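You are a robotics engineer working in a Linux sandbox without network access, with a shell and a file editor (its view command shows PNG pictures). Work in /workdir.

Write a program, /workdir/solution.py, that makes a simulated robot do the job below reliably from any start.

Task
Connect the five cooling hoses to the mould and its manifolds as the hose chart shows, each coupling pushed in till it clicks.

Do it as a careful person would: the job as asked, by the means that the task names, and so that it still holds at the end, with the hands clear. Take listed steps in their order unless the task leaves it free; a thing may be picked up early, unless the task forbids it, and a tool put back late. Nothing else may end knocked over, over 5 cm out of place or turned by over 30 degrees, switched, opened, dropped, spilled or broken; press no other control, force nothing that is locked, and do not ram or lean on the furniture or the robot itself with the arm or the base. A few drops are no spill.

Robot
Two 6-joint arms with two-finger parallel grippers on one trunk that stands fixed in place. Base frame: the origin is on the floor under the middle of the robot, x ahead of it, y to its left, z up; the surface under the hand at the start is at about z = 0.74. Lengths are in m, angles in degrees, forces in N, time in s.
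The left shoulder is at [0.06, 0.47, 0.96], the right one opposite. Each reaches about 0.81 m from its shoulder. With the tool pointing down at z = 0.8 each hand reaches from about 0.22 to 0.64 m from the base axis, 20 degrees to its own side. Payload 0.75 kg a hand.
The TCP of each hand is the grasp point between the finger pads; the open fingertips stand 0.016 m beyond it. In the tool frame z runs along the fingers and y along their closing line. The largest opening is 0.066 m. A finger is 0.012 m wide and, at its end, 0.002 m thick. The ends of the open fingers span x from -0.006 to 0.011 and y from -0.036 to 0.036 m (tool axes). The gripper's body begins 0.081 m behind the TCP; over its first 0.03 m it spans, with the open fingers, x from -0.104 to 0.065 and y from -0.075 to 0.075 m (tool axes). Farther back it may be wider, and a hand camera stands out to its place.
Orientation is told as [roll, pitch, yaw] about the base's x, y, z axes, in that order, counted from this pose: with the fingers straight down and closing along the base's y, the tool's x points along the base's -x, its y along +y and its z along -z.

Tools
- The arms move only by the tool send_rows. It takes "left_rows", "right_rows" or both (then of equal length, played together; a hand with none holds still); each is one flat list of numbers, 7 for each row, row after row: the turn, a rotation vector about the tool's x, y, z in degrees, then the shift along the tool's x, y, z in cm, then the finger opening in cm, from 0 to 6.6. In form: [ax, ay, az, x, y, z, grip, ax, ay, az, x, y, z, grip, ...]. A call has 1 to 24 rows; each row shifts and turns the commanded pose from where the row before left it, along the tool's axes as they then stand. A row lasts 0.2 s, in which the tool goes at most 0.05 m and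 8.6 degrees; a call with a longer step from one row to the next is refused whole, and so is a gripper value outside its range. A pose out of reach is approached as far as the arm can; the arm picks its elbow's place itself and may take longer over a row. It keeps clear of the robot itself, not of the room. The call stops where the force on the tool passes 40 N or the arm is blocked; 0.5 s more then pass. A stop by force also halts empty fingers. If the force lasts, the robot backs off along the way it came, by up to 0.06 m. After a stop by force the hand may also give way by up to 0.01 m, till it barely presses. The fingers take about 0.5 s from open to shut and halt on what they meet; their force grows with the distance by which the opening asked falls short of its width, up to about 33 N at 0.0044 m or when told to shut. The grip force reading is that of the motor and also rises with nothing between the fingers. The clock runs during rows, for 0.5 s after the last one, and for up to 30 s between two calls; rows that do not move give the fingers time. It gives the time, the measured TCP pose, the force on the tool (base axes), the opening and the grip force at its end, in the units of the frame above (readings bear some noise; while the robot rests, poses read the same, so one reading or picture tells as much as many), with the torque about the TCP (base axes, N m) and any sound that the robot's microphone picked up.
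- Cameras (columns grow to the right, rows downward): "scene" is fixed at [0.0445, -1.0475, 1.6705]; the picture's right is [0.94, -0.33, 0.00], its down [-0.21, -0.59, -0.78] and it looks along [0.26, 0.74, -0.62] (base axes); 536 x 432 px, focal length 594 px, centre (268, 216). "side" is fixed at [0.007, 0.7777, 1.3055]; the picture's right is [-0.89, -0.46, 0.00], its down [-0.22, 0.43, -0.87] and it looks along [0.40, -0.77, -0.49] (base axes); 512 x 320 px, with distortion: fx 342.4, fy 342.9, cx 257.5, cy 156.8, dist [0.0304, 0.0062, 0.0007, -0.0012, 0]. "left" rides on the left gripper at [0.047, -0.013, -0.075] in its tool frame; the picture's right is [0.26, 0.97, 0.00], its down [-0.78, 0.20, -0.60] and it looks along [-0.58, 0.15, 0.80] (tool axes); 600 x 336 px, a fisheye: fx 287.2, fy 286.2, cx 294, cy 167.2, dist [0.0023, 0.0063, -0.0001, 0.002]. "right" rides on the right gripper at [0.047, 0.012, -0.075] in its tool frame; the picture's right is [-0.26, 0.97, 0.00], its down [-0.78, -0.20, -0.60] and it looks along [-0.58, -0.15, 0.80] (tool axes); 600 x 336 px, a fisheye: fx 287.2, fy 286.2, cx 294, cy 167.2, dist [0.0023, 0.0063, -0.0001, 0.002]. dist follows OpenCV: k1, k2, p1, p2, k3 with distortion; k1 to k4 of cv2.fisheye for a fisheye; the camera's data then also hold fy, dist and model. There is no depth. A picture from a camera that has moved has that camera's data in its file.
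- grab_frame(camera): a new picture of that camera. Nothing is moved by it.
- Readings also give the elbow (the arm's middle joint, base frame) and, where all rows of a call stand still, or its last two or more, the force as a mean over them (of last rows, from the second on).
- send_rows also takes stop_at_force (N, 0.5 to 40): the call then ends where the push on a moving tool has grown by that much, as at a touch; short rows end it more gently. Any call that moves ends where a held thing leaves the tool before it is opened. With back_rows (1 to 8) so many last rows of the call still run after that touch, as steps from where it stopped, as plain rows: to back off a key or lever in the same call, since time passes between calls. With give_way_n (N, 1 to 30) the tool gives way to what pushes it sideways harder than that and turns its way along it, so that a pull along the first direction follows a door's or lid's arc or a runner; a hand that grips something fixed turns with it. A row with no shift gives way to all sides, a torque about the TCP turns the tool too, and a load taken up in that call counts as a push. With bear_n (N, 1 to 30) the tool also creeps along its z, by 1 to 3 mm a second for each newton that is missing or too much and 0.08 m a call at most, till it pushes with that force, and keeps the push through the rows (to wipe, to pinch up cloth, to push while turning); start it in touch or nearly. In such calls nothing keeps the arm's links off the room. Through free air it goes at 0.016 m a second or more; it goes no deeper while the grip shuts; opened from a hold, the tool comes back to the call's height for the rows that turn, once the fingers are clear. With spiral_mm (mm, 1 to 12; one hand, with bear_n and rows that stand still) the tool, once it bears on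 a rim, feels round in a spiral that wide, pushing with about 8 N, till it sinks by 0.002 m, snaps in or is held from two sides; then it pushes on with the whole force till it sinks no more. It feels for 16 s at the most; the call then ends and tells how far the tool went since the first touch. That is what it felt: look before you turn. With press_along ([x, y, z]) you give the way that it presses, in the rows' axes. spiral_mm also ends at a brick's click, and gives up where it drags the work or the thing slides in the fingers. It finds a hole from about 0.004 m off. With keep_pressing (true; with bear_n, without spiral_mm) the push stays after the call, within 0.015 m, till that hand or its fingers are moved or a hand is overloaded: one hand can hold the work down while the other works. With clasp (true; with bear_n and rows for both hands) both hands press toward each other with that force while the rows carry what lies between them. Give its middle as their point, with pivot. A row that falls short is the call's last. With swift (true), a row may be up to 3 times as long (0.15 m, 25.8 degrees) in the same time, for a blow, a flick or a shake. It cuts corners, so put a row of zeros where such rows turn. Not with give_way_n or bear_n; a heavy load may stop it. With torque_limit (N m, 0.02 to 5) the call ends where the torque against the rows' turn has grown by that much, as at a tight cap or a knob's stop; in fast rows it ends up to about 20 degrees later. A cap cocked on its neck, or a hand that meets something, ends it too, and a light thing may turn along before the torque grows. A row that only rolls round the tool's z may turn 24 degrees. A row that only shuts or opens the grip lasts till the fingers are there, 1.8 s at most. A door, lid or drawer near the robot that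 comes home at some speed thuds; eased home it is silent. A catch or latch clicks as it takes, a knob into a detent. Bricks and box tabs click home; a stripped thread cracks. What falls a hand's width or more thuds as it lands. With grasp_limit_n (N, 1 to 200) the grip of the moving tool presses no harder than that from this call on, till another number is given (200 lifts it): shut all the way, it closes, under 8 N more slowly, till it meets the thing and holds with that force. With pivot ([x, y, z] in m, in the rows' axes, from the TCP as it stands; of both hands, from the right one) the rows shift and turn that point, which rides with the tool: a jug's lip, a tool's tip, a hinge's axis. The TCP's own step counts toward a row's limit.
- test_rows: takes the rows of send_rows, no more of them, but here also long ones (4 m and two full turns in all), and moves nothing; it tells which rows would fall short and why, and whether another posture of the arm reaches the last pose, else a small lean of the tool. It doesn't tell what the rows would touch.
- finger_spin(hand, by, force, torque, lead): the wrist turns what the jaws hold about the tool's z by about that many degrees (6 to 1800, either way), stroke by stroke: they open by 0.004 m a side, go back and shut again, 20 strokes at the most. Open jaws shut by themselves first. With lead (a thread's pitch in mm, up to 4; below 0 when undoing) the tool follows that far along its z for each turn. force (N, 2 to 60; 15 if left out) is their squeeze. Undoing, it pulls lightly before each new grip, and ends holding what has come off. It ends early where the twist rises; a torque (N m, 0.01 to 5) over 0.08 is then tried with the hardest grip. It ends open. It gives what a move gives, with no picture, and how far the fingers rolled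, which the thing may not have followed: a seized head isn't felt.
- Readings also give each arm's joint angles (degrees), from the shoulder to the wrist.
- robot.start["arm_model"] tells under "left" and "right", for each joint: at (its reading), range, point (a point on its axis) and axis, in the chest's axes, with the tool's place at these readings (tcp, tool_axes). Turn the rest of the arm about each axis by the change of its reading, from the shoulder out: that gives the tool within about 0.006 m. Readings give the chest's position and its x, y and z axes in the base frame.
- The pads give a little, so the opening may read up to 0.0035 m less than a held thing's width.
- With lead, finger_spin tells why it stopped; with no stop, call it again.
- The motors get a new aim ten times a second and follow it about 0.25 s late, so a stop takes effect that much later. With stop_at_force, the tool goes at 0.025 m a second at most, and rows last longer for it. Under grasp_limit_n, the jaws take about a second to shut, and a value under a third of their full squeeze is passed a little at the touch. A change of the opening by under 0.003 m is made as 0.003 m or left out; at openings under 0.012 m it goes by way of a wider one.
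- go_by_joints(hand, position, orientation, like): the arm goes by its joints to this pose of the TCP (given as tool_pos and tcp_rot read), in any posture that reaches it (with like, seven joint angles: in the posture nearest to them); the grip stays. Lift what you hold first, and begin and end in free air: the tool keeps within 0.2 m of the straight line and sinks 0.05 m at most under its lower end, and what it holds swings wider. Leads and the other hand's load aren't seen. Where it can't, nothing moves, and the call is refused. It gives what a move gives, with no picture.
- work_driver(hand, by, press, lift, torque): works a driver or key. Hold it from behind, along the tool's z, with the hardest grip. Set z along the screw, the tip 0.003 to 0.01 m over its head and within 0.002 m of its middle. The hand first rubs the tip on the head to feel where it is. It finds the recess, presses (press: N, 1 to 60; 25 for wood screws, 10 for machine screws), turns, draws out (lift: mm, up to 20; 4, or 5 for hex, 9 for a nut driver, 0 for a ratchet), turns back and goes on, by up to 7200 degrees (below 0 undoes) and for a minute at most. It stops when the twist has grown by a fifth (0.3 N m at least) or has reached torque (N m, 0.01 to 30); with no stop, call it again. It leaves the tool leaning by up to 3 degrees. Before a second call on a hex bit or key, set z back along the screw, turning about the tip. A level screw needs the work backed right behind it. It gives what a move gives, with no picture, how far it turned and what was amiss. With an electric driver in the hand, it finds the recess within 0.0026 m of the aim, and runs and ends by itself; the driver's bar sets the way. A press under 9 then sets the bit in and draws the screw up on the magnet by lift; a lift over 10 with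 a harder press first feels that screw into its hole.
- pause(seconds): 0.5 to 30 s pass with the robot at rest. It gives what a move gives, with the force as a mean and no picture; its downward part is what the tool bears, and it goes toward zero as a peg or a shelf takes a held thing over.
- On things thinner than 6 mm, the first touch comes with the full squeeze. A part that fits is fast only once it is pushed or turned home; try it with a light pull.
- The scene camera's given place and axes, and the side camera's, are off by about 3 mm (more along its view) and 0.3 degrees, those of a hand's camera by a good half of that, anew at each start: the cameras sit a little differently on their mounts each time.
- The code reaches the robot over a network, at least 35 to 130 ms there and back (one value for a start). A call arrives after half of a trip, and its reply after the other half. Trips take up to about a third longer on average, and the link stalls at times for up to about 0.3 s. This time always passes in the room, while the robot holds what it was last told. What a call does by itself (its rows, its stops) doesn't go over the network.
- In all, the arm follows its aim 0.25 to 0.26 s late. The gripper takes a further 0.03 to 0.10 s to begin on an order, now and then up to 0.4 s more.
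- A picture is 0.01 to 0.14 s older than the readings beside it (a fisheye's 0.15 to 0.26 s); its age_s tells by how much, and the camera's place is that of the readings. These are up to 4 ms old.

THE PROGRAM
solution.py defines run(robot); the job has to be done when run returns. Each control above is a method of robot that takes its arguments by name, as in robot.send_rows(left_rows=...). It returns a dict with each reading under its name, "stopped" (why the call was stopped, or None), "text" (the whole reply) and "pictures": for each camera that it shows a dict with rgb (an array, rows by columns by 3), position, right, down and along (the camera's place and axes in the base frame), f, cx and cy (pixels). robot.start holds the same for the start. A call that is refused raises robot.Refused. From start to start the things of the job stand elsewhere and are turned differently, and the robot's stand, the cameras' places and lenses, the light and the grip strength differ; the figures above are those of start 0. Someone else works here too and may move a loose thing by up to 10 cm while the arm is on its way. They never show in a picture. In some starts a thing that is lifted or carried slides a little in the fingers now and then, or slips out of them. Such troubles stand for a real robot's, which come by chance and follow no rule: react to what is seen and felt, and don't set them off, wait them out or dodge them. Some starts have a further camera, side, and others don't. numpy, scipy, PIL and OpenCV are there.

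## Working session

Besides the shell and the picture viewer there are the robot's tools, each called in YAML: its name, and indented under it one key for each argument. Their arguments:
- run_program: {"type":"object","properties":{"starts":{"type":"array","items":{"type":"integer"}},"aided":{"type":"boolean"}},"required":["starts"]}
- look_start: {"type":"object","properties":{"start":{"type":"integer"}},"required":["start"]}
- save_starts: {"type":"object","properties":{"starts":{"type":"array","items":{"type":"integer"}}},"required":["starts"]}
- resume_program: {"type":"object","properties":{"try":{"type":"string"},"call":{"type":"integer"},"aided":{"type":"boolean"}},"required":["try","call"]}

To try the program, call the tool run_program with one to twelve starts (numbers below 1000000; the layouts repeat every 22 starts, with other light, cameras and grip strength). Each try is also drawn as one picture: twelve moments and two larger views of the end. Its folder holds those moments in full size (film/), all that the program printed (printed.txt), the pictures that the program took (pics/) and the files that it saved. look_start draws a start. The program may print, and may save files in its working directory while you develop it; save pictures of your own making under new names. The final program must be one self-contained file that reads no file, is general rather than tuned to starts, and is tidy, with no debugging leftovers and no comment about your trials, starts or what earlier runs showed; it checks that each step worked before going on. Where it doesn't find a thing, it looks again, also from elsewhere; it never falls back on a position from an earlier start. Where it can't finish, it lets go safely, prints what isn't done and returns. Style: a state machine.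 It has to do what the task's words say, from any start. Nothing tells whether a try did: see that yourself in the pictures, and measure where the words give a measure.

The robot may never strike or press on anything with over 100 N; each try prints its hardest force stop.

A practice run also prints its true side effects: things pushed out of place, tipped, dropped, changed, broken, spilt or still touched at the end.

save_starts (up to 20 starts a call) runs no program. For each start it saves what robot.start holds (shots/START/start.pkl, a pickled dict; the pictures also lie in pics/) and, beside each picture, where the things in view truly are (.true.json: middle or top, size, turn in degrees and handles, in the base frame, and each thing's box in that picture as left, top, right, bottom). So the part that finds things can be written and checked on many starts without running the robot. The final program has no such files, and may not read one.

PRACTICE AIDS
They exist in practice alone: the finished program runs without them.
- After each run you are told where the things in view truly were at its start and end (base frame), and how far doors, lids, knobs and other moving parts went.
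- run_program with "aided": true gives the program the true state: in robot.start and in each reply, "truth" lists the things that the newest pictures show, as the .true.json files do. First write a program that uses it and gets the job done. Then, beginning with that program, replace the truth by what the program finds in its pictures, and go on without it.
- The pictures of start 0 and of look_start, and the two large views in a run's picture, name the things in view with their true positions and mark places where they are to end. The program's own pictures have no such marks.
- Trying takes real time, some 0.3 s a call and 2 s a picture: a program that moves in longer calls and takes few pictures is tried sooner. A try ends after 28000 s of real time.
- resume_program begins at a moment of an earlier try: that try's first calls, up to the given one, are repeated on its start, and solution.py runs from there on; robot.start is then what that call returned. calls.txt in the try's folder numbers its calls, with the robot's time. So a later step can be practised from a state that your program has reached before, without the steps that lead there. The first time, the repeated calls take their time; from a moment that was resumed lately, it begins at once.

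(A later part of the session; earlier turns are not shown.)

```bash
cd /workdir && cat src/a_geometry.py src/b_camera.py src/e_coupling.py
```

```text
import copy
import itertools
import math

import cv2
import numpy as np
from scipy import ndimage
from scipy.spatial.transform import Rotation

# ---------------------------------------------------------------- geometry

X, Y, Z = np.eye(3)
SIDES = ("left", "right")


def unit(v):
    v = np.asarray(v, float)
    return v / (np.linalg.norm(v, axis=-1, keepdims=True) + 1e-12)


def rotation(vector):
    return cv2.Rodrigues(np.asarray(vector, float))[0]


def rotation_vector(matrix):
    return cv2.Rodrigues(np.ascontiguousarray(matrix))[0].ravel() if np.trace(matrix) < 2.999 else \
        np.array([matrix[2, 1] - matrix[1, 2], matrix[0, 2] - matrix[2, 0], matrix[1, 0] - matrix[0, 1]]) / 2


def orthonormal(matrix):
    u, _, v = np.linalg.svd(matrix)
    return u @ v


class Pose:
    """A rigid transform: rotation R and position p."""

    def __init__(self, R, p):
        self.R, self.p = R, np.asarray(p, float)

    def __matmul__(self, other):
        return Pose(self.R @ other.R, self.R @ other.p + self.p)

    def __call__(self, points):
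        return np.asarray(points) @ self.R.T + self.p

    def inverse(self):
        return Pose(self.R.T, -self.R.T @ self.p)

    def plus(self, twist):
        """Shifted by twist[:3] and turned about its own origin by twist[3:], both in the outer axes."""
        return Pose(rotation(twist[3:]) @ self.R, self.p + twist[:3])

    def minus(self, other):
        return np.r_[self.p - other.p, rotation_vector(self.R @ other.R.T)]

    def shifted(self, shift):
        return Pose(self.R, self.p + shift)


def tool_axes(roll, pitch, yaw):
    """The tool's axes for the robot's roll, pitch and yaw in degrees."""
    roll, pitch, yaw = np.radians([roll, pitch, yaw])
    return rotation(yaw * Z) @ rotation(pitch * Y) @ rotation(roll * X) @ np.diag([-1.0, 1.0, -1.0])
# ---------------------------------------------------------------- pictures

LIGHT, YELLOW, BLUE, RED = range(4)
MAT_LEVEL = 150.0

# Outlines of the two fingers in the left hand's picture (pixels) at three openings; the right hand's are mirrored.
OUTLINE_OPENINGS = (0.0156, 0.040, 0.066)
FINGER_OUTLINES = np.array([
    [[(-9, 345), (12, 300), (57, 222), (57, 188), (74, 138), (104, 119), (155, 129), (277, 97), (274, 118), (236, 240), (207, 345)],
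     [(-60, 345), (-50, 280), (-15, 200), (-2, 145), (16, 116), (45, 107), (100, 119), (243, 91), (239, 112), (187, 250), (159, 345)],
     [(-99, 345), (-99, 260), (-70, 190), (-55, 135), (-35, 105), (-5, 96), (50, 108), (207, 83), (206, 107), (124, 290), (98, 345)]],
    [[(322, 110), (390, 157), (446, 196), (492, 204), (516, 219), (526, 250), (512, 288), (542, 345), (318, 345), (319, 240), (313, 133)],
     [(353, 118), (430, 170), (488, 206), (531, 214), (549, 229), (556, 255), (546, 288), (578, 345), (365, 345), (358, 240), (344, 140)],
     [(384, 127), (470, 179), (522, 213), (556, 221), (573, 234), (580, 255), (568, 284), (596, 345), (407, 345), (390, 240), (374, 148)]]])


def disc(radius):
    return cv2.getStructuringElement(cv2.MORPH_ELLIPSE, (2 * radius + 1, 2 * radius + 1))


class View:
    """One picture of a hand's fisheye camera, with the camera's pose in the mould's frame."""

    def __init__(self, picture, side, opening, white=None):
        self.rgb, self.side, self.opening = picture["rgb"], side, opening
        self.focal = np.array([picture["f"], picture.get("fy", picture["f"])])
        self.centre = np.array([picture["cx"], picture["cy"]])
        self.dist = np.asarray(picture.get("dist", np.zeros(4)), float)
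        self.reported = Pose(orthonormal(np.array([picture["right"], picture["down"], picture["along"]]).T),
                             picture["position"])
        self.pose = self.reported
        self.smooth = cv2.GaussianBlur(self.rgb.astype(np.float32), (0, 0), 0.7)
        if white is not None:
            self.smooth *= (MAT_LEVEL / white).astype(np.float32)
        r, g, b = np.moveaxis(self.smooth, -1, 0)
        self.channels = np.stack([0.3 * r + 0.5 * g + 0.2 * b, (r + g) / 2 - b, b - r, r - g])
        self.hidden = self.finger_mask()
        _, yellow, blue, red = self.channels / (self.channels[LIGHT] + 15)
        self.shades = {"brass": np.clip((yellow - 1.5 * np.maximum(red - 0.4, 0) - 0.15) / 0.3, 0, 1),
                       "blue": np.clip((blue - 0.25) / 0.4, 0, 1), "red": np.clip((red - 0.55) / 0.4, 0, 1)}

    def finger_mask(self):
        """The pixels that the fingers cover, and the dark corners outside the lens's circle."""
        mask = np.ones(self.rgb.shape[:2], np.uint8)
        cv2.circle(mask, tuple(int(c) for c in self.centre), int(1.09 * self.focal[0]), 0, -1)
        for finger in FINGER_OUTLINES:
            outline = np.array([np.interp(self.opening, OUTLINE_OPENINGS, c) for c in finger.reshape(3, -1).T]).reshape(-1, 2)
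            if self.side == "right":
                outline[:, 0] = 2 * self.centre[0] - outline[:, 0]
            cv2.fillPoly(mask, [np.round(outline).astype(np.int32)], 1)
        core, rim = cv2.erode(mask, disc(12)) > 0, cv2.dilate(mask, disc(12)) > 0
        brightest = self.smooth.max(-1)
        dark = brightest < 1.35 * np.percentile(brightest[core], 80) + 6
        dark = cv2.morphologyEx((core | rim & dark).astype(np.uint8), cv2.MORPH_OPEN, disc(1))
        labels = cv2.connectedComponents(dark)[1]
        return cv2.dilate(np.isin(labels, np.unique(labels[core & (dark > 0)])).astype(np.uint8), disc(2)) > 0

    def spread(self, angle):
        k, a2 = self.dist, angle * angle
        return 1 + a2 * (k[0] + a2 * (k[1] + a2 * (k[2] + a2 * k[3])))

    def image_of(self, local):
        """Pixels of points given in the camera's own axes."""
        radius = np.hypot(local[..., 0], local[..., 1]) + 1e-12
        angle = np.arctan2(radius, local[..., 2])
        return local[..., :2] * (angle * self.spread(np.minimum(angle, 1.4)) / radius)[..., None] * self.focal + self.centre

    def project(self, points):
        return self.image_of((np.asarray(points) - self.pose.p) @ self.pose.R)

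    def rays(self, pixels):
        flat = (np.asarray(pixels, float) - self.centre) / self.focal
        radius = np.linalg.norm(flat, axis=-1) + 1e-12
        angle = radius
        for _ in range(5):
            angle = radius / self.spread(angle)
        local = np.concatenate([flat * (np.sin(angle) / radius)[..., None], np.cos(angle)[..., None]], -1)
        return local @ self.pose.R.T

    def shows(self, pixels, margin=3):
        """Which pixels lie in the picture and are not covered by the fingers."""
        height, width = self.hidden.shape
        u, v = np.moveaxis(np.round(pixels).astype(int), -1, 0)
        inside = (u >= margin) & (u < width - margin) & (v >= margin) & (v < height - margin)
        return inside & ~self.hidden[np.clip(v, 0, height - 1), np.clip(u, 0, width - 1)]

    def on_level(self, pixels, height):
        """Where the pixels' rays meet a level plane."""
        rays = self.rays(pixels)
        return self.pose.p + rays * ((height - self.pose.p[2]) / np.minimum(rays[..., 2], -1e-3))[..., None]

    def sample(self, layer, pixels):
        return ndimage.map_coordinates(layer, [pixels[..., 1], pixels[..., 0]], order=1, mode="nearest")

    def normals(self, points, tangents, outward):
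        """Pixels of edge points, and the edges' unit normals in the picture, pointing outward."""
        pixels = self.project(points)
        along = self.project(points + 1e-4 * tangents) - pixels
        normals = unit(np.stack([-along[..., 1], along[..., 0]], -1))
        away = self.project(points + 1e-4 * outward) - pixels
        return pixels, normals * np.where((normals * away).sum(-1) < 0, -1, 1)[..., None]

    def slopes(self, points, normals):
        """How far each point's image moves along its normal as the point moves."""
        pixels = self.project(points)
        return np.stack([((self.project(points + 1e-5 * step) - pixels) * normals).sum(1) / 1e-5 for step in np.eye(3)], 1)

    def edges(self, pixels, normals, channel, sign, reach, least=4.0):
        """Looks along each normal for a step of the given sign. Gives which were found, and their pixels."""
        steps = np.arange(-reach - 1.5, reach + 1.51, 0.5)
        line = pixels[:, None] + steps[None, :, None] * normals[:, None]
        layer = np.broadcast_to(channel[:, None], line.shape[:2])
        profile = ndimage.map_coordinates(self.channels, [layer, line[..., 1], line[..., 0]], order=1, mode="nearest")
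        slope = (profile[:, 2:] - profile[:, :-2]) * sign[:, None]
        steps = steps[1:-1]
        best = np.argmax(slope[:, 1:-1] * np.exp(-0.5 * (steps[1:-1] / reach) ** 2), 1) + 1
        rows = np.arange(len(pixels))
        before, peak, after = slope[rows, best - 1], slope[rows, best], slope[rows, best + 1]
        offset = steps[best] + 0.25 * (before - after) / np.minimum(before - 2 * peak + after, -1e-6)
        found = (peak > least) & (peak >= before) & (peak >= after)
        spots = pixels + np.where(found, offset, 0)[:, None] * normals
        return found & self.shows(spots), spots


# The finger's inner face in the tool frame: its end, and how its front and back edges run toward the wrist.
FINGER_END, FINGER_BACK, FINGER_FRONT, FINGER_THICKNESS = 0.016, 0.0083, -0.0012, 0.003
FINGER_FRONT_EDGE, FINGER_BACK_EDGE = np.array([-0.351, 0.094, -1.0]), np.array([0.205, 0.418, -1.0])


def camera_mount(views, reported):
    """The camera's pose in the tool frame, corrected by where the open fingertips show in the views."""
    rows = []
    for mirror in (np.ones(3), np.array([1, -1, 1])):
        back, front = (np.array([x, views[0].opening / 2 - 0.0002, FINGER_END]) for x in (FINGER_BACK, FINGER_FRONT))
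        for start, run, outward in ((back, front - back, -Y), (front, 0.03 * FINGER_FRONT_EDGE, -Y),
                                    (back + FINGER_THICKNESS * Y, 0.02 * FINGER_BACK_EDGE, X)):
            rows += [np.r_[start + share * run, unit(run), outward] * np.tile(mirror, 3) for share in np.linspace(0.2, 0.8, 9)]
    points, tangents, outward = np.split(np.array(rows), 3, axis=1)
    shift = np.zeros(3)
    for reach in (14, 10, 6, 4, 3, 2):
        information, pull = np.eye(3) / 0.002 ** 2, shift / 0.002 ** 2
        for view in map(copy.copy, views):
            view.pose, view.hidden = reported.shifted(shift), np.zeros_like(view.hidden)
            pixels, normals = view.normals(points, tangents, outward)
            found, spots = view.edges(pixels, normals, np.full(len(points), LIGHT), np.ones(len(points)), reach, least=6)
            slope, miss = -view.slopes(points, normals), ((pixels - spots) * normals).sum(1)
            weight = found / (1 + (miss / (0.5 * reach)) ** 2) ** 2 / (0.3 * reach) ** 2
            information, pull = information + slope.T @ (slope * weight[:, None]), pull + slope.T @ (weight * miss)
        shift = shift - np.linalg.solve(information, pull)
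    return reported.shifted(shift)


def view_of_the_grip(view, mount):
    """The view in the tool frame, with only the finger next to the camera hiding anything."""
    view = copy.copy(view)
    view.pose = mount
    mirror = np.array([1, np.sign(mount.p[1]), 1])
    back, front = (np.array([x, 0.0078, FINGER_END]) for x in (FINGER_BACK, FINGER_FRONT))
    outline = [back + 0.04 * FINGER_BACK_EDGE, back + FINGER_THICKNESS * Y, back,
               *(front + run * FINGER_FRONT_EDGE for run in np.arange(0, 0.061, 0.01)), front + 0.06 * FINGER_FRONT_EDGE + 0.03 * Y]
    mask = cv2.fillPoly(np.zeros(view.hidden.shape, np.uint8), [np.round(view.project(np.array(outline) * mirror)).astype(np.int32)], 1)
    view.hidden = cv2.dilate(mask, disc(2)) > 0
    return view
# ---------------------------------------------------------------- couplings
# Places along a coupling's axis count from its middle toward its nose.

TAIL, SLEEVE_END, COLLAR_START, COLLAR_END, NOSE_TIP = -0.026, -0.0158, 0.0043, 0.012, 0.0269
SLEEVE_RADIUS, COLLAR_RADIUS, NOSE_RADIUS, FERRULE_RADIUS, HOSE_RADIUS = 0.0077, 0.0078, 0.00416, 0.0055, 0.0042
NOSE_ROUNDING, LYING_HEIGHT, HOME_DEPTH = 0.0035, 0.008, 0.015
COLOURS = ("blue", "black", "red")
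COLOUR_STEP = {"blue": (BLUE, -1), "black": (LIGHT, 1), "red": (RED, -1)}
SIGHT = 0.45
LOOSE = np.diag([0.004, 0.004, 0.003, 0.12, 0.12, 0.08]) ** 2


class Coupling:
    """A coupling's colour, middle and axis."""

    def __init__(self, colour, middle, axis, port=None):
        self.colour, self.middle, self.axis, self.port = colour, np.asarray(middle, float), unit(axis), port

    def at(self, place):
        return self.middle + np.multiply.outer(place, self.axis)

    def moved(self, pose):
        return Coupling(self.colour, pose(self.middle), pose.R @ self.axis)

    def plus(self, twist):
        return Coupling(self.colour, self.middle + twist[:3], self.axis + twist[3:])

    def outline(self, eye):
        """Edge points as seen from the eye: points, tangents, outward directions, and the colour step at each."""
        step, brass = COLOUR_STEP[self.colour], (YELLOW, -1)
        onto = (step[0], -step[1])
        sight = eye - self.middle
        lengthwise = sight @ self.axis
        front = sight - lengthwise * self.axis
        distance, front = np.linalg.norm(front), unit(front)
        flank = np.cross(self.axis, front)
        rows = []

        def sides(places, radius, kind):
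            sine = min(radius / distance, 0.9)
            for place, sign in itertools.product(places, (1, -1)):
                outward = sine * front + sign * math.sqrt(1 - sine ** 2) * flank
                rows.append((*self.at(place) + radius * outward, *self.axis, *outward, *kind))

        def ring(place, radius, angles, way, kind):
            for angle in np.radians(angles):
                radial, tangent = math.cos(angle) * front + math.sin(angle) * flank, math.cos(angle) * flank - math.sin(angle) * front
                rows.append((*self.at(place) + radius * radial, *tangent, *way * self.axis, *kind))

        sides(np.linspace(-0.014, 0.003, 7), SLEEVE_RADIUS, step)
        sides((0.0065, 0.0085, 0.0105), COLLAR_RADIUS, brass)
        shaded = COLLAR_END + 0.0064 * max(0, (COLLAR_END - lengthwise) / distance)
        sides([place for place in (0.015, 0.017, 0.019, 0.021, 0.0225) if place > shaded], NOSE_RADIUS, brass)
        ring(COLLAR_START, SLEEVE_RADIUS, range(-60, 61, 15), 1, step if self.colour == "red" else (YELLOW, 1))
        if lengthwise < SLEEVE_END:
            ring(SLEEVE_END, FERRULE_RADIUS, range(-60, 61, 20), 1, onto)
            ring(COLLAR_END, COLLAR_RADIUS, (-70, -55, 55, 70), 1, brass)
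        else:
            ring(SLEEVE_END, SLEEVE_RADIUS, range(-60, 61, 20), -1, step)
        ring(TAIL, HOSE_RADIUS if lengthwise < TAIL else FERRULE_RADIUS, range(-45, 46, 30), 1, step)
        centre = self.at(NOSE_TIP - NOSE_ROUNDING)
        toward = unit(eye - centre)
        ahead = unit(self.axis - (self.axis @ toward) * toward)
        for angle in np.radians(range(-60, 61, 20)):
            outward = math.cos(angle) * ahead + math.sin(angle) * flank
            rim = (NOSE_RADIUS - NOSE_ROUNDING) * unit(outward - (outward @ self.axis) * self.axis)
            rows.append((*centre + rim + NOSE_ROUNDING * outward, *np.cross(toward, outward), *outward, *brass))
        rows = np.array(rows)
        return rows[:, :3], rows[:, 3:6], rows[:, 6:9], rows[:, 9].astype(int), rows[:, 10]

    def fitted(self, views, spread, reaches=(6, 4, 3, 2, 2)):
        """The coupling drawn onto its edges in the views, with the count and share of the edges that agree."""
        prior, twist = np.linalg.inv(spread), np.zeros(6)
        for reach in reaches:
            now, slopes, misses, tried = self.plus(twist), [np.zeros((0, 6))], [np.zeros(0)], 0
            for view in views:
                points, tangents, outward, channel, sign = now.outline(view.pose.p)
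                pixels, normals = view.normals(points, tangents, outward)
                use = view.shows(pixels)
                found, spots = view.edges(pixels, normals, channel, sign, reach, least=2.5)
                found &= use
                tried += use.sum()
                slope = view.slopes(points, normals)
                turning = np.cross(np.cross(points - now.middle, slope), now.axis)
                slopes.append(np.c_[slope, turning][found])
                misses.append(((pixels - spots) * normals).sum(1)[found])
            slope, miss, change = np.concatenate(slopes), np.concatenate(misses), np.zeros(6)
            for _ in range(4):
                left = miss + slope @ change
                weight = 1 / (1 + (left / (0.3 * reach)) ** 2) ** 2 / (0.3 * reach) ** 2
                information = slope.T @ (slope * weight[:, None]) + prior
                change -= np.linalg.solve(information, slope.T @ (weight * left) + prior @ (twist + change))
            twist = twist + change
        result = self.plus(twist)
        result.agree = int((np.abs(miss + slope @ change) < 0.8).sum())
        result.share, result.spread = result.agree / max(tried, 1), np.linalg.inv(information)
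        return result


def likeness(view, middles, axes):
    """How much the picture looks like a coupling of each colour at each of many poses (0 to 1), and the share in sight."""
    sight = view.pose.p - middles
    front = unit(sight - (sight * axes).sum(1)[:, None] * axes)
    flank = np.cross(axes, front)

    def patch(places, radius, across):
        points = np.array([middles + place * axes + aside * flank + math.sqrt(max(radius ** 2 - aside ** 2, 0)) * front
                           for place in places for aside in across])
        pixels = view.project(points)
        shown = view.shows(pixels, 1)
        return lambda layer, unseen: np.where(shown, view.sample(layer, pixels), unseen).mean(0), shown.mean(0)

    collar, collar_shown = patch((0.0068, 0.0102), SLEEVE_RADIUS, (-0.0058, 0, 0.0058))
    nose, nose_shown = patch((0.016, 0.020, 0.0235), NOSE_RADIUS, (-0.002, 0.002))
    around, _ = patch((0.023, 0.028), 0, (-0.0075, 0.0075))
    ahead, _ = patch((0.034,), 0, (0,))
    sleeve, sleeve_shown = patch((-0.0135, -0.008, -0.003, 0.002), SLEEVE_RADIUS, (-0.0055, 0, 0.0055))
    ferrule, _ = patch((-0.0215,), FERRULE_RADIUS, (-0.002, 0.002))
    beside, _ = patch((-0.010, 0.0), 0, (-0.0112, 0.0112))
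    brass, blue, red = (view.shades[name] for name in ("brass", "blue", "red"))
    coloured = np.maximum(np.maximum(blue, red), brass)
    shared = 0.3 * collar(brass, 0.6) + 0.15 * nose(brass, 0.6) - 0.2 * around(brass, 0.1) - 0.05 * ahead(brass, 0.1) + \
        0.1 * (1 - ferrule(coloured, 0.3))
    lit = collar(view.smooth[..., 0], MAT_LEVEL) + 10
    black = np.clip((0.62 - sleeve(view.channels[LIGHT], 0.3 * MAT_LEVEL) / lit) / 0.25, 0, 1) * (1 - sleeve(coloured, 0.3))
    scores = [shared + 0.45 * sleeve(blue, 0.6) - 0.1 * beside(blue, 0.1), shared + 0.42 * black,
              shared + 0.45 * sleeve(red, 0.6) - 0.1 * beside(red, 0.1)]
    return np.array(scores), (collar_shown + nose_shown + 2 * sleeve_shown) / 4


def joint_likeness(views, middles, axes):
    """The likeness for each colour over all views that show the poses, the nearer counting more; and how many show them."""
    total, weights, count = 0.5 * 0.1, 0.1, 0.0
    for view in views:
        distance = np.linalg.norm(middles.mean(0) - view.pose.p)
        if distance < SIGHT and view.shows(view.project(middles)).any() and not behind_mould(view.pose.p, middles.mean(0)):
            scores, shown = likeness(view, middles, axes)
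            weight = (shown * 0.3 / max(distance, 0.2)) ** 2
            total, weights, count = total + weight * scores, weights + weight, count + shown
    return total / weights * np.ones((3, len(middles))), count * np.ones(len(middles))


def brass_spots(view):
    """Pixels in the middle of the patches of brass that are big enough for a coupling's collar and nose."""
    brass = cv2.morphologyEx(((view.shades["brass"] > 0.5) & ~view.hidden).astype(np.uint8), cv2.MORPH_OPEN, disc(1))
    count, labels, stats, centres = cv2.connectedComponentsWithStats(brass)
    for label in range(1, count):
        distance = np.linalg.norm(view.on_level(centres[label], LYING_HEIGHT) - view.pose.p)
        area = stats[label, cv2.CC_STAT_AREA] * (distance / view.focal[0]) ** 2
        if distance < SIGHT and area > 45e-6:
            pixels = np.argwhere(labels == label)[:, ::-1].astype(np.float32)
            cv2.setRNGSeed(0)
            parts = int(min(area / 330e-6 + 1, 4))
            for spot in cv2.kmeans(pixels, parts, None, (cv2.TERM_CRITERIA_MAX_ITER, 10, 0), 2, cv2.KMEANS_PP_CENTERS)[2]:
                yield distance, view, spot


def coupling_round(views, point, tilts):
    """The coupling that best explains brass at this point, or None."""
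    yaw, tilt, place, aside = (g.ravel() for g in np.meshgrid(
        np.radians(np.arange(0, 360, 9)), np.radians(tilts), np.arange(0.006, 0.021, 0.0028), (-0.002, 0, 0.002)))
    axes = np.stack([np.cos(yaw) * np.cos(tilt), np.sin(yaw) * np.cos(tilt), np.sin(tilt)], 1)
    middles = point - place[:, None] * axes - aside[:, None] * unit(np.cross(Z, axes))
    scores, _ = joint_likeness(views, middles, axes)
    colour, best = np.unravel_index(scores.argmax(), scores.shape)
    if scores[colour, best] < 0.52:
        return None
    near = [view for view in views if np.linalg.norm(point - view.pose.p) < SIGHT and not behind_mould(view.pose.p, point)]
    fit = Coupling(COLOURS[colour], middles[best], axes[best]).fitted(near, LOOSE, (3.5, 3, 3, 2, 2))
    scores, count = joint_likeness(views, fit.middle[None], fit.axis[None])
    fit.colour, fit.score, fit.seen = COLOURS[scores.argmax()], float(scores.max()), float(count[0])
    return fit if fit.score > 0.6 and fit.agree >= 14 and fit.seen > 0.6 else None


def raised_brass(views, view, spot):
    """The point on the spot's ray at which the other views agree best that there is brass, or None."""
    points = np.array([view.on_level(spot, height) for height in np.arange(0.012, 0.08, 0.002)])
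    votes, voters = np.zeros(len(points)), np.full(len(points), 0.3)
    for other in views:
        if other is not view and np.linalg.norm(points[0] - other.pose.p) < SIGHT:
            pixels = other.project(points)
            shown = other.shows(pixels)
            votes, voters = votes + shown * other.sample(other.shades["brass"], pixels), voters + shown
    agreement = ndimage.gaussian_filter1d(votes / voters, 1.5)
    return points[agreement.argmax()] if agreement.max() > 0.4 else None


def coupling_in(port, colour, depth=HOME_DEPTH):
    return Coupling(colour, port_mouth(port) + (depth - NOSE_TIP) * X, X, port)


def seated_depth(views, port):
    """How deep a coupling of the port's colour sits in it, or None if the views show none there."""
    colour, depths = PORT_COLOUR[port], np.arange(0.002, 0.0171, 0.0015)
    middles = np.array([coupling_in(port, colour, depth).middle for depth in depths])
    scores = joint_likeness(views, middles, np.tile(X, (len(depths), 1)))[0][COLOURS.index(colour)]
    near = [view for view in views if np.linalg.norm(port_mouth(port) - view.pose.p) < 0.75 * SIGHT] or views
    fit = coupling_in(port, colour, depths[scores.argmax()]).fitted(near, np.diag([0.004, 0.0005, 0.0005, 0.02, 0.02, 0.02]) ** 2, (4, 3, 2, 2))
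    note("  seat", port, "%.2f %.1f %d" % (scores.max(), 1e3 * (fit.at(NOSE_TIP)[0] - PORT_FACE), fit.agree))  #DBG
    return fit.at(NOSE_TIP)[0] - PORT_FACE if scores.max() > 0.56 else None


def likeliest(view, coupling, twists):
    """The coupling changed by that one of the twists with which it best matches the view."""
    scores = likeness(view, coupling.middle + twists[:, :3], unit(coupling.axis + twists[:, 3:]))[0]
    return coupling.plus(twists[scores[COLOURS.index(coupling.colour)].argmax()])


def loose_couplings(views, plugged=()):
    """The couplings that the views show, but for the plugged ones; the surest first."""
    ports = np.array([port_mouth(port) + depth * X for port in PORT_Y for depth in (0, 0.005)])
    known, found = np.concatenate([ports, *(c.at(np.array([0.008, 0.016])) for c in plugged)]), []
    for _, view, spot in sorted(itertools.chain(*map(brass_spots, views)), key=lambda entry: entry[0]):
        ray, lying = view.rays(spot), view.on_level(spot, LYING_HEIGHT)
        sure = [c.at(np.array([0.008, 0.014, 0.02])) for c in found if c.score > 0.75]
        if np.linalg.norm(np.cross(np.concatenate([known, *sure]) - view.pose.p, ray), axis=1).min() < 0.0075:
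            continue
        options = [] if behind_mould(view.pose.p, lying) else [coupling_round(views, lying, (0,))]
        if not any(c and c.score > 0.78 for c in options):
            raised = raised_brass(views, view, spot)
            if raised is not None and not behind_mould(view.pose.p, raised):
                options.append(coupling_round(views, raised, (-30, -15, 0, 15, 30)))
        found += sorted(filter(None, options), key=lambda c: -c.score)[:1]
    kept = list(plugged)
    for coupling in sorted(found, key=lambda c: -c.score - 0.02 * min(c.seen, 3)):
        if all(np.linalg.norm(coupling.at(0.008) - other.at(0.008)) > 0.011 for other in kept):
            kept.append(coupling)
    return kept[len(plugged):]
```

```bash
cd /workdir && cat src/g_hand.py src/h_plan.py
```

```text
# ---------------------------------------------------------------- moving a hand

JOINT_RANGE = np.radians([(-170, -90, 24, -150, 12, -170), (170, 67, 160, 150, 122, 170)])
WIDE_OPEN = 0.066


class Trouble(Exception):
    """A step did not work out; the job goes on from a safe state."""


def between(a, b, share):
    return a.plus(share * b.minus(a))


class Hand:
    """One arm with its gripper and camera. All poses are true poses in the mould's frame.

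    A joint starts to turn only when its command leads it by its friction's play, so every move is sent with that lead.
    """

    PLAY = np.radians([0.13, 0.77, 0.40, 0.13, 0.21, 0.15])
    SAG = np.radians([0.0, -0.38, 0.15, 0.0, 0.0, 0.0])
    STIFFNESS = np.array([62.0, 300.0, 277.0, 70.0, 200.0, 50.0])

    def __init__(self, robot, side):
        self.robot, self.side = robot, side
        self.chain = Chain(robot.start, side)
        self.read(robot.start)
        self.play = -self.SAG
        self.grip = WIDE_OPEN
        self.calibration = None
        self.white = None

    def read(self, reply):
        side = self.side
        self.reported = Pose(tool_axes(*reply[side + "_tcp_rot"]), reply[side + "_tool_pos"])
        angles = np.radians(np.array(reply[side + "_joint angles"])[JOINTS])
        solved = self.chain.solve(self.reported, angles)
        self.q = angles if solved is None or np.abs(solved - angles).max() > 0.02 else solved
        self.opening, self.heard = reply[side + "_opening"], str(reply.get("heard") or "")
        self.text = reply.get("text", "")  #DBG
        self.force = np.array(reply.get(side + "_mean force", reply[side + "_ft_force"]))

    @property
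    def pose(self):
        return self.calibration.tool(self.q)

    def look(self):
        """Takes a picture, and corrects the hand's pose by it."""
        view = View(self.robot.grab_frame(camera=self.side)["pictures"][self.side], self.side, self.opening, self.white)
        self.calibration.moved_to(self.q)
        view.located = self.calibration.locate(view, self.q)
        return view

    def joints_at(self, pose):
        """The joint angles of the arm's usual posture at this pose, or None."""
        place = self.calibration.base.inverse() @ pose
        toward = place.p - self.chain.points[0]
        swing = -math.atan2(toward[1], toward[0])
        turn = math.remainder(swing + math.atan2(-place.R[1, 0], -place.R[0, 0]), math.tau)
        return self.calibration.joints_for(pose, np.array([swing, 0.5, 1.3, 0, 1.2, turn]))

    def ease_of(self, *poses):
        """How far, in degrees, the joints stay from their limits at these poses; below zero one is out of reach."""
        return min(-1.0 if q is None else math.degrees(min((q - JOINT_RANGE[0]).min(), (JOINT_RANGE[1] - q).min()))
                   for q in map(self.joints_at, poses))

    def reaching(self, place, q):
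        """The joint angles q with the shoulder's and the elbow's changed so that the TCP is at this place."""
        q = q.copy()
        for _ in range(4):
            tool, axes, points = self.chain.links(q)
            slope = self.calibration.base.R @ np.cross(axes[:3], tool.p - points[:3]).T
            miss = place - self.calibration.tool(q).p
            q[:3] += np.clip(np.linalg.solve(slope.T @ slope + 1e-5 * np.eye(3), slope.T @ miss), -0.3, 0.3)
        return np.clip(q, *JOINT_RANGE)

    def way_through(self, targets, pace):
        """Joint angles for each row: the TCP goes straight from target to target, gently at both ends, and the wrist turns evenly."""
        postures = [self.joints_at(target) for target in targets]
        if any(q is None for q in postures) or self.ease_of(targets[-1]) < 0:
            raise Trouble("a pose is out of the %s arm's reach" % self.side)
        corners = np.c_[[pose.p for pose in (self.pose, *targets)], np.clip([self.q, *postures], *JOINT_RANGE)]
        gaps = np.diff(corners, axis=0)
        lengths = np.maximum(np.linalg.norm(gaps[:, :3], axis=1), np.abs(gaps[:, 6:]).max(1) / 4) / pace
        marks = np.cumsum([0, *lengths + 1e-6])
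        speeds = [0.5, 0.25, 0.1]
        while sum(speeds) < marks[-1]:
            speeds.insert(min(1, len(speeds) - 3), 1.0 if len(speeds) > 3 else 0.5)
        steps = np.array([np.interp(np.cumsum(speeds) / sum(speeds) * marks[-1], marks, column) for column in corners.T]).T
        return [self.reaching(step[:3], step[3:]) for step in steps]

    def go(self, *targets, grip=None, pace=0.032):
        """Moves through the targets; an early stop is a Trouble."""
        self.grip = self.grip if grip is None else grip
        q, play, aims = self.q, self.play, []
        for goal in self.way_through(targets, pace):
            q, play = goal, np.clip(play + 12 * (goal - q), -self.PLAY, self.PLAY)
            aims.append(goal + play)
        stopped = self.command(aims)
        self.play = np.clip(self.play, -self.PLAY, self.PLAY)
        if stopped:
            raise Trouble("the %s hand was %s" % (self.side, stopped))

    def creep(self, point, goal, way):
        """Takes a point that rides with the hand on to the goal along the way, steering it only gently."""
        gap = goal - point
        forward = max(gap @ way, 0.001)
        aside = 0.6 * (gap - (gap @ way) * way)
        shift = forward * way + aside * min(1.0, 0.6 * forward / (np.linalg.norm(aside) + 1e-9))
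        count = max(2, math.ceil(forward / 0.005))
        before, play = self.q, self.play
        aim = self.chain.solve(self.chain.pose(before + self.SAG + play) @ Pose(np.eye(3), self.pose.R.T @ shift), before)
        stopped = self.send([np.r_[0, 0, 0, 100 * self.pose.R.T @ shift / count]] * count)
        self.play = np.zeros(6) if stopped or aim is None else aim - self.SAG - self.q
        return stopped

    def lead_for(self, force, point):
        """How far the joints' commands must lead them for the hand to push with this force at this point."""
        _, axes, points = self.chain.links(self.q)
        to_base = self.chain.pose(self.q) @ self.pose.inverse()
        return (np.cross(to_base(point) - points, to_base.R @ force) * axes).sum(1) / self.STIFFNESS

    def command(self, aims):
        """Sends the rows that take the joints' commands through the aims."""
        aim, rows, reached = self.chain.pose(self.q + self.SAG + self.play), [], []
        for goal in aims:
            last, aim = aim, self.chain.pose(goal + self.SAG)
            gap = aim.minus(last)
            count = int(max(np.linalg.norm(gap[:3]) / 0.048, np.linalg.norm(gap[3:]) / 0.145)) + 1
            for k in range(count):
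                axes = between(last, aim, k / count).R.T
                rows.append(np.r_[np.degrees(axes @ gap[3:]), 100 * axes @ gap[:3]] / count)
                reached.append(goal)
        for k in range(0, len(rows), 23):
            stopped = self.send(rows[k:k + 23] + [np.zeros(6)] * (k + 23 >= len(rows)))
            self.play = np.zeros(6) if stopped else reached[min(k + 22, len(rows) - 1)] - self.q
            if stopped:
                return stopped
        return None

    def send(self, rows):
        flat = [float(number) for row in rows for number in (*row, 100 * self.grip)]
        reply = self.robot.send_rows(**{self.side + "_rows": flat})
        self.read(reply)
        return reply["stopped"]

    def set_grip(self, grip):
        self.grip = grip
        self.send([np.zeros(6)] * 3)

    def holds_coupling(self):
        return self.grip == 0 and 0.0115 < self.opening < 0.0175
# ---------------------------------------------------------------- choosing the next move

CHART = {"blue": (("A", "1"), ("B", "3")), "black": (("2", "5"),), "red": (("4", "C"), ("6", "D"))}
PORT_COLOUR = {port: colour for colour, pairs in CHART.items() for pair in pairs for port in pair}
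PARTNER = {a: b for pairs in CHART.values() for pair in pairs for a, b in (pair, pair[::-1])}
PINCH = np.array([0.0035, 0, 0.0115])


def frame_along(axis):
    across = unit(np.cross(Z, axis))
    return np.array([axis, across, np.cross(axis, across)]).T


class Grip:
    """A way to take a coupling: how far the tool leans back and aside (degrees), where it pinches, how wide it opens."""

    def __init__(self, lean=25, roll=0, place=-0.006, opening=0.034):
        self.lean, self.roll, self.place, self.opening = lean, roll, place, opening

    def pose(self, coupling):
        R = frame_along(coupling.axis) @ rotation(math.radians(self.roll) * X) @ tool_axes(0, -self.lean, 0)
        return Pose(R, coupling.at(self.place) - 0.001 * Z - R @ PINCH)

    def held(self, colour):
        coupling = Coupling(colour, np.zeros(3), X)
        return coupling.moved(self.pose(coupling).inverse())


def presenting(held, tip, roll, way=X):
    """The tool's pose that points the held coupling this way, with its tip at this place."""
    across = unit(Y - (Y @ held.axis) * held.axis)
    R = frame_along(way) @ rotation(math.radians(roll) * X) @ np.array([held.axis, across, np.cross(held.axis, across)])
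    return Pose(R, tip - R @ held.at(NOSE_TIP))


def finely(path, count=3):
    marks = np.linspace(0, len(path) - 1, count * (len(path) - 1) + 1)
    return np.stack([np.interp(marks, np.arange(len(path)), column) for column in path.T], 1)


def beads(points, radius):
    return np.c_[points, np.full(len(points), radius)]


def coupling_beads(coupling):
    return np.concatenate([beads(coupling.at(np.arange(-0.012, 0.01, 0.004)), SLEEVE_RADIUS),
                           beads(coupling.at(np.array([-0.024, -0.02, -0.016, 0.014, 0.018, 0.022])), FERRULE_RADIUS)])


def hindrance(grip, coupling, others):
    """How much other things, given as beads, are in the way of the grip; 1 or more may well spoil it."""
    others = others[np.linalg.norm(others[:, :2] - coupling.middle[:2], axis=1) < 0.09]
    if not len(others):
        return 0.0
    x, y, z = grip.pose(coupling).inverse()(others[:, :3]).T
    radius, behind = others[:, 3], np.maximum(FINGER_END - z, 0)
    beyond = np.maximum(z - FINGER_END, 0)
    off = np.maximum(np.maximum(FINGER_FRONT + 0.47 * -behind - x, x - FINGER_BACK - FINGER_BACK_EDGE[0] * behind), 0)
    past_tip = np.maximum(np.abs(y) - grip.opening / 2 - FINGER_THICKNESS, 0)
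    past_side = np.maximum(past_tip - 0.35 * behind, 0)
    caught = np.clip((radius + 0.003 - np.sqrt(off ** 2 + past_tip ** 2 + beyond ** 2)) / 0.005, 0, 1.5)
    pushed = np.clip((radius + 0.001 - np.sqrt(off ** 2 + past_side ** 2 + beyond ** 2)) / 0.012, 0, 2)
    return float(caught.max() + (pushed * np.where(radius > HOSE_RADIUS, 1.0, 0.3)).max())


def meets_mould(pose, opening):
    """Whether the fingers or the gripper's body would touch the mould or a manifold."""
    points = [(x, side * (opening / 2 + FINGER_THICKNESS + 0.42 * behind), FINGER_END - behind) for side in (1, -1)
              for behind in (0, 0.03, 0.06, 0.09) for x in (FINGER_FRONT - 0.36 * behind, FINGER_BACK + 0.21 * behind)]
    points += [(x, y, -0.081) for x in (-0.104, 0.065) for y in (-0.075, 0, 0.075)]
    x, y, z = pose(np.array(points)).T
    return bool(np.any((np.abs(y) < MANIFOLD_Y + MANIFOLD_HALF_WIDTH + 0.004) & (z < MOULD_TOP + 0.005) & (x > -0.003)))


def hose_between(a, b):
    """Roughly the curve of a hose whose ends are these couplings."""
    share = np.linspace(0, 1, 37)[:, None]
    for handle in np.arange(0.03, 0.3, 0.01):
        points = a.at(TAIL), a.at(TAIL - handle), b.at(TAIL - handle), b.at(TAIL)
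        path = sum(weight * share ** k * (1 - share) ** (3 - k) * points[k] for k, weight in enumerate((1, 3, 3, 1)))
        if np.linalg.norm(np.diff(path, axis=0), axis=1).sum() > HOSE_LENGTH:
            break
    return finely(path)


def covering(path, coupling):
    """How much a hose along this path would be in the way of the coupling, from 0 to 1."""
    nearest = np.linalg.norm(path[:, None, :2] - coupling.at(np.array([-0.02, -0.006, 0.008]))[:, :2], axis=-1).min()
    return float(np.clip((0.036 - nearest) / 0.022, 0, 1))


def things_round(hoses, end):
    """Beads for all couplings and hoses, but for this coupling and the start of its hose."""
    return np.concatenate([coupling_beads(other) for hose in hoses for other in hose.ends if other is not end] +
                          [beads(finely(hose.path_from(end)[4:] if end in hose.ends else hose.path), HOSE_RADIUS) for hose in hoses])


class Move:
    """A hand takes a hose's end with a grip, bound for a port. With no roll for that port it only lays it down on the way."""

    def __init__(self, cost, hose, end, port, hand, grip, roll):
        self.cost, self.hose, self.end, self.port, self.hand, self.grip, self.roll = cost, hose, end, port, hand, grip, roll


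class Planner:
    """Chooses which loose coupling goes to which port next, by which hand and with which grip."""

    LEANS = (25, 17, 9, 31, 0)

    def __init__(self, hands):
        self.hands, self.approaches, self.setbacks = hands, {}, []

    def approach(self, hand, port, lean):
        """The cost of pushing into the port with this lean, and the best roll for it; far aside of its shoulder an arm is soft."""
        key = hand.side, port, lean
        if key not in self.approaches:
            held, sign, options = Grip(lean).held("blue"), -1 if hand.side == "left" else 1, [(np.inf, None)]
            lever = abs(hand.calibration.base.inverse()(port_mouth(port))[1] - hand.chain.points[0][1])
            for roll in (0, 8, 16, 24) if lever < 0.53 and lean > 0 else ():
                ease = hand.ease_of(*(presenting(held, port_mouth(port) + depth * X, sign * roll) for depth in (0.02, -0.04)))
                if ease > 6:
                    options.append((6 * max(0.0, lever - 0.38) + 0.02 * roll + 0.03 * max(0, 22 - ease), sign * roll))
            self.approaches[key] = min(options)
        return self.approaches[key]

    def grips(self, hand, coupling, others):
        """For each lean that the hand can reach, the best grip and its cost."""
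        sign = -1 if hand.side == "left" else 1
        for lean in self.LEANS:
            for roll in (0, 8 * sign):
                plain = Grip(lean, roll).pose(coupling)
                ease = hand.ease_of(plain, plain.shifted(0.07 * Z))
                if ease > 6:
                    options = [Grip(lean, roll, place, opening) for place in (-0.006, -0.010, -0.002) for opening in (0.034, 0.028, 0.0235)]
                    costs = {grip: 1.5 * hindrance(grip, coupling, others) + 30 * (0.034 - grip.opening) + 22 * abs(grip.place + 0.006)
                             for grip in options if not meets_mould(grip.pose(coupling), grip.opening)}
                    if costs:
                        grip = min(costs, key=costs.get)
                        yield costs[grip] + 0.02 * abs(lean - 22) + 0.03 * abs(roll) + 0.03 * max(0, 15 - ease), grip
                    break

    def ways(self, hose, end, ports, others):
        """The cheapest move of this end toward each of the ports."""
        best = {}
        for hand in self.hands:
            for cost, grip in self.grips(hand, end, others):
                cost += sum(0.3 + 0.4 * (side == hand.side) + 0.3 * (lean == grip.lean)
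                            for place, side, lean in self.setbacks if np.linalg.norm(place - end.middle) < 0.02)
                for port in ports:
                    further, roll = self.approach(hand, port, grip.lean)
                    move = Move(cost + (2.0 if roll is None else further), hose, end, port, hand, grip, roll)
                    best[port] = min(best.get(port, move), move, key=lambda m: m.cost)
        return best

    def spot_for(self, move, hoses):
        """A free place for the move's coupling from which it can be taken straight to its port, or None."""
        end, mate = move.end, move.hose.mate_of(move.end)
        rest = [hose for hose in hoses if hose is not move.hose]
        others = np.concatenate([coupling_beads(mate), *([things_round(rest, end)] if rest else [])])
        side, spots = 1 if move.hose.turning(end) > 0 else -1, []
        for x, y, yaw in itertools.product((-0.07, -0.1, -0.13), np.arange(-0.45, 0.451, 0.025), np.radians((0, 25, -25))):
            spot = Coupling(end.colour, (x, y, LYING_HEIGHT), rotation(yaw * Z) @ X)
            span = spot.at(TAIL) - mate.at(TAIL)
            cost = hindrance(Grip(), spot, others) + 1.5 * sum(covering(hose.path, spot) for hose in rest) + 0.5 * abs(yaw)
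            cost += 2 * np.linalg.norm(spot.middle - end.middle) + 15 * max(0.0, 0.07 - side * span[1])
            spots.append((cost + (40 if mate.port else 8) * max(0.0, np.linalg.norm(span) - 0.24), len(spots), spot))
        best = (np.inf, None)
        for cost, _, spot in sorted(spots)[:150]:
            pose = move.grip.pose(spot)
            if cost < best[0] and move.hand.ease_of(pose, pose.shifted(0.07 * Z)) > 6:
                onward = self.ways(move.hose, spot, [move.port], others).get(move.port)
                if onward and onward.roll is not None and cost + 0.5 * onward.cost < best[0]:
                    best = cost + 0.5 * onward.cost, spot
        return best[1]

    def moves(self, hoses, taken):
        """The possible next moves, in the order of their cost together with that of the best way on."""
        loose = [(hose, end) for hose in hoses for end in hose.ends if end.port is None]
        ways = [self.ways(hose, end, [port for port in PORT_Y if PORT_COLOUR[port] == end.colour and port not in taken], things_round(hoses, end))
                for hose, end in loose]
        covers = {}

        def step_cost(placed, k, port):
            hose, end = loose[k]
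            mate = hose.mate_of(end)
            other = mate.port or next((p for j, p in placed if loose[j][1] is mate), None)
            used = {*taken, *(p for _, p in placed)}
            if port in used or PORT_COLOUR[port] != end.colour or (PARTNER[port] != other if other else PARTNER[port] in used):
                return None
            if (k, port, other) not in covers:
                path = hose_between(coupling_in(port, end.colour), coupling_in(other, end.colour) if other else mate)
                covers[k, port, other] = [covering(path[:60] if c is mate else path, c) * (c is not end) for _, c in loose]
            done = {j for j, _ in placed}
            cost = 1.2 * sum(cover for j, cover in enumerate(covers[k, port, other]) if j not in done)
            cost += 6 * np.linalg.norm(port_mouth(port) - end.middle) ** 2
            if not other:
                left = PORT_Y[port] > PORT_Y[PARTNER[port]]
                cost += 2.5 * (left != (hose.turning(end) > 0))
                cost += 2.0 * np.clip(((mate.at(TAIL)[1] - PORT_Y[port]) * (1 if left else -1) + 0.07) / 0.14, 0, 2)
                cost += 6 * max(0.0, np.linalg.norm(coupling_in(port, end.colour).at(TAIL) - mate.at(TAIL)) - 0.3)
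                cost += 0.2 * sum(PORT_COLOUR[p] == end.colour and PARTNER[p] not in used for p in used)
            if placed:
                return cost + (0.3 * min(ways[k][port].cost, 2.5) if port in ways[k] else 2.0)
            return cost + ways[k][port].cost if port in ways[k] else None

        plans = [(0.0, ())]
        for _ in loose:
            longer = {}
            for total, placed in plans:
                for k, port in itertools.product(set(range(len(loose))) - {j for j, _ in placed}, PORT_Y):
                    cost = step_cost(placed, k, port)
                    if cost is not None:
                        plan = placed + ((k, port),)
                        key = plan[0], frozenset(plan)
                        longer[key] = min(longer.get(key, (np.inf,)), (total + cost, plan))
            plans = sorted(longer.values())[:600]
        if plans: note("plan %.2f" % plans[0][0], " ".join("%s(%.0f,%.0f)>%s" % (loose[k][1].colour[:3], *loose[k][1].middle[:2] * 1e3, p) for k, p in plans[0][1]))  #DBG
        return [ways[k][port] for k, port in dict.fromkeys(plan[0] for _, plan in plans if plan)]
```

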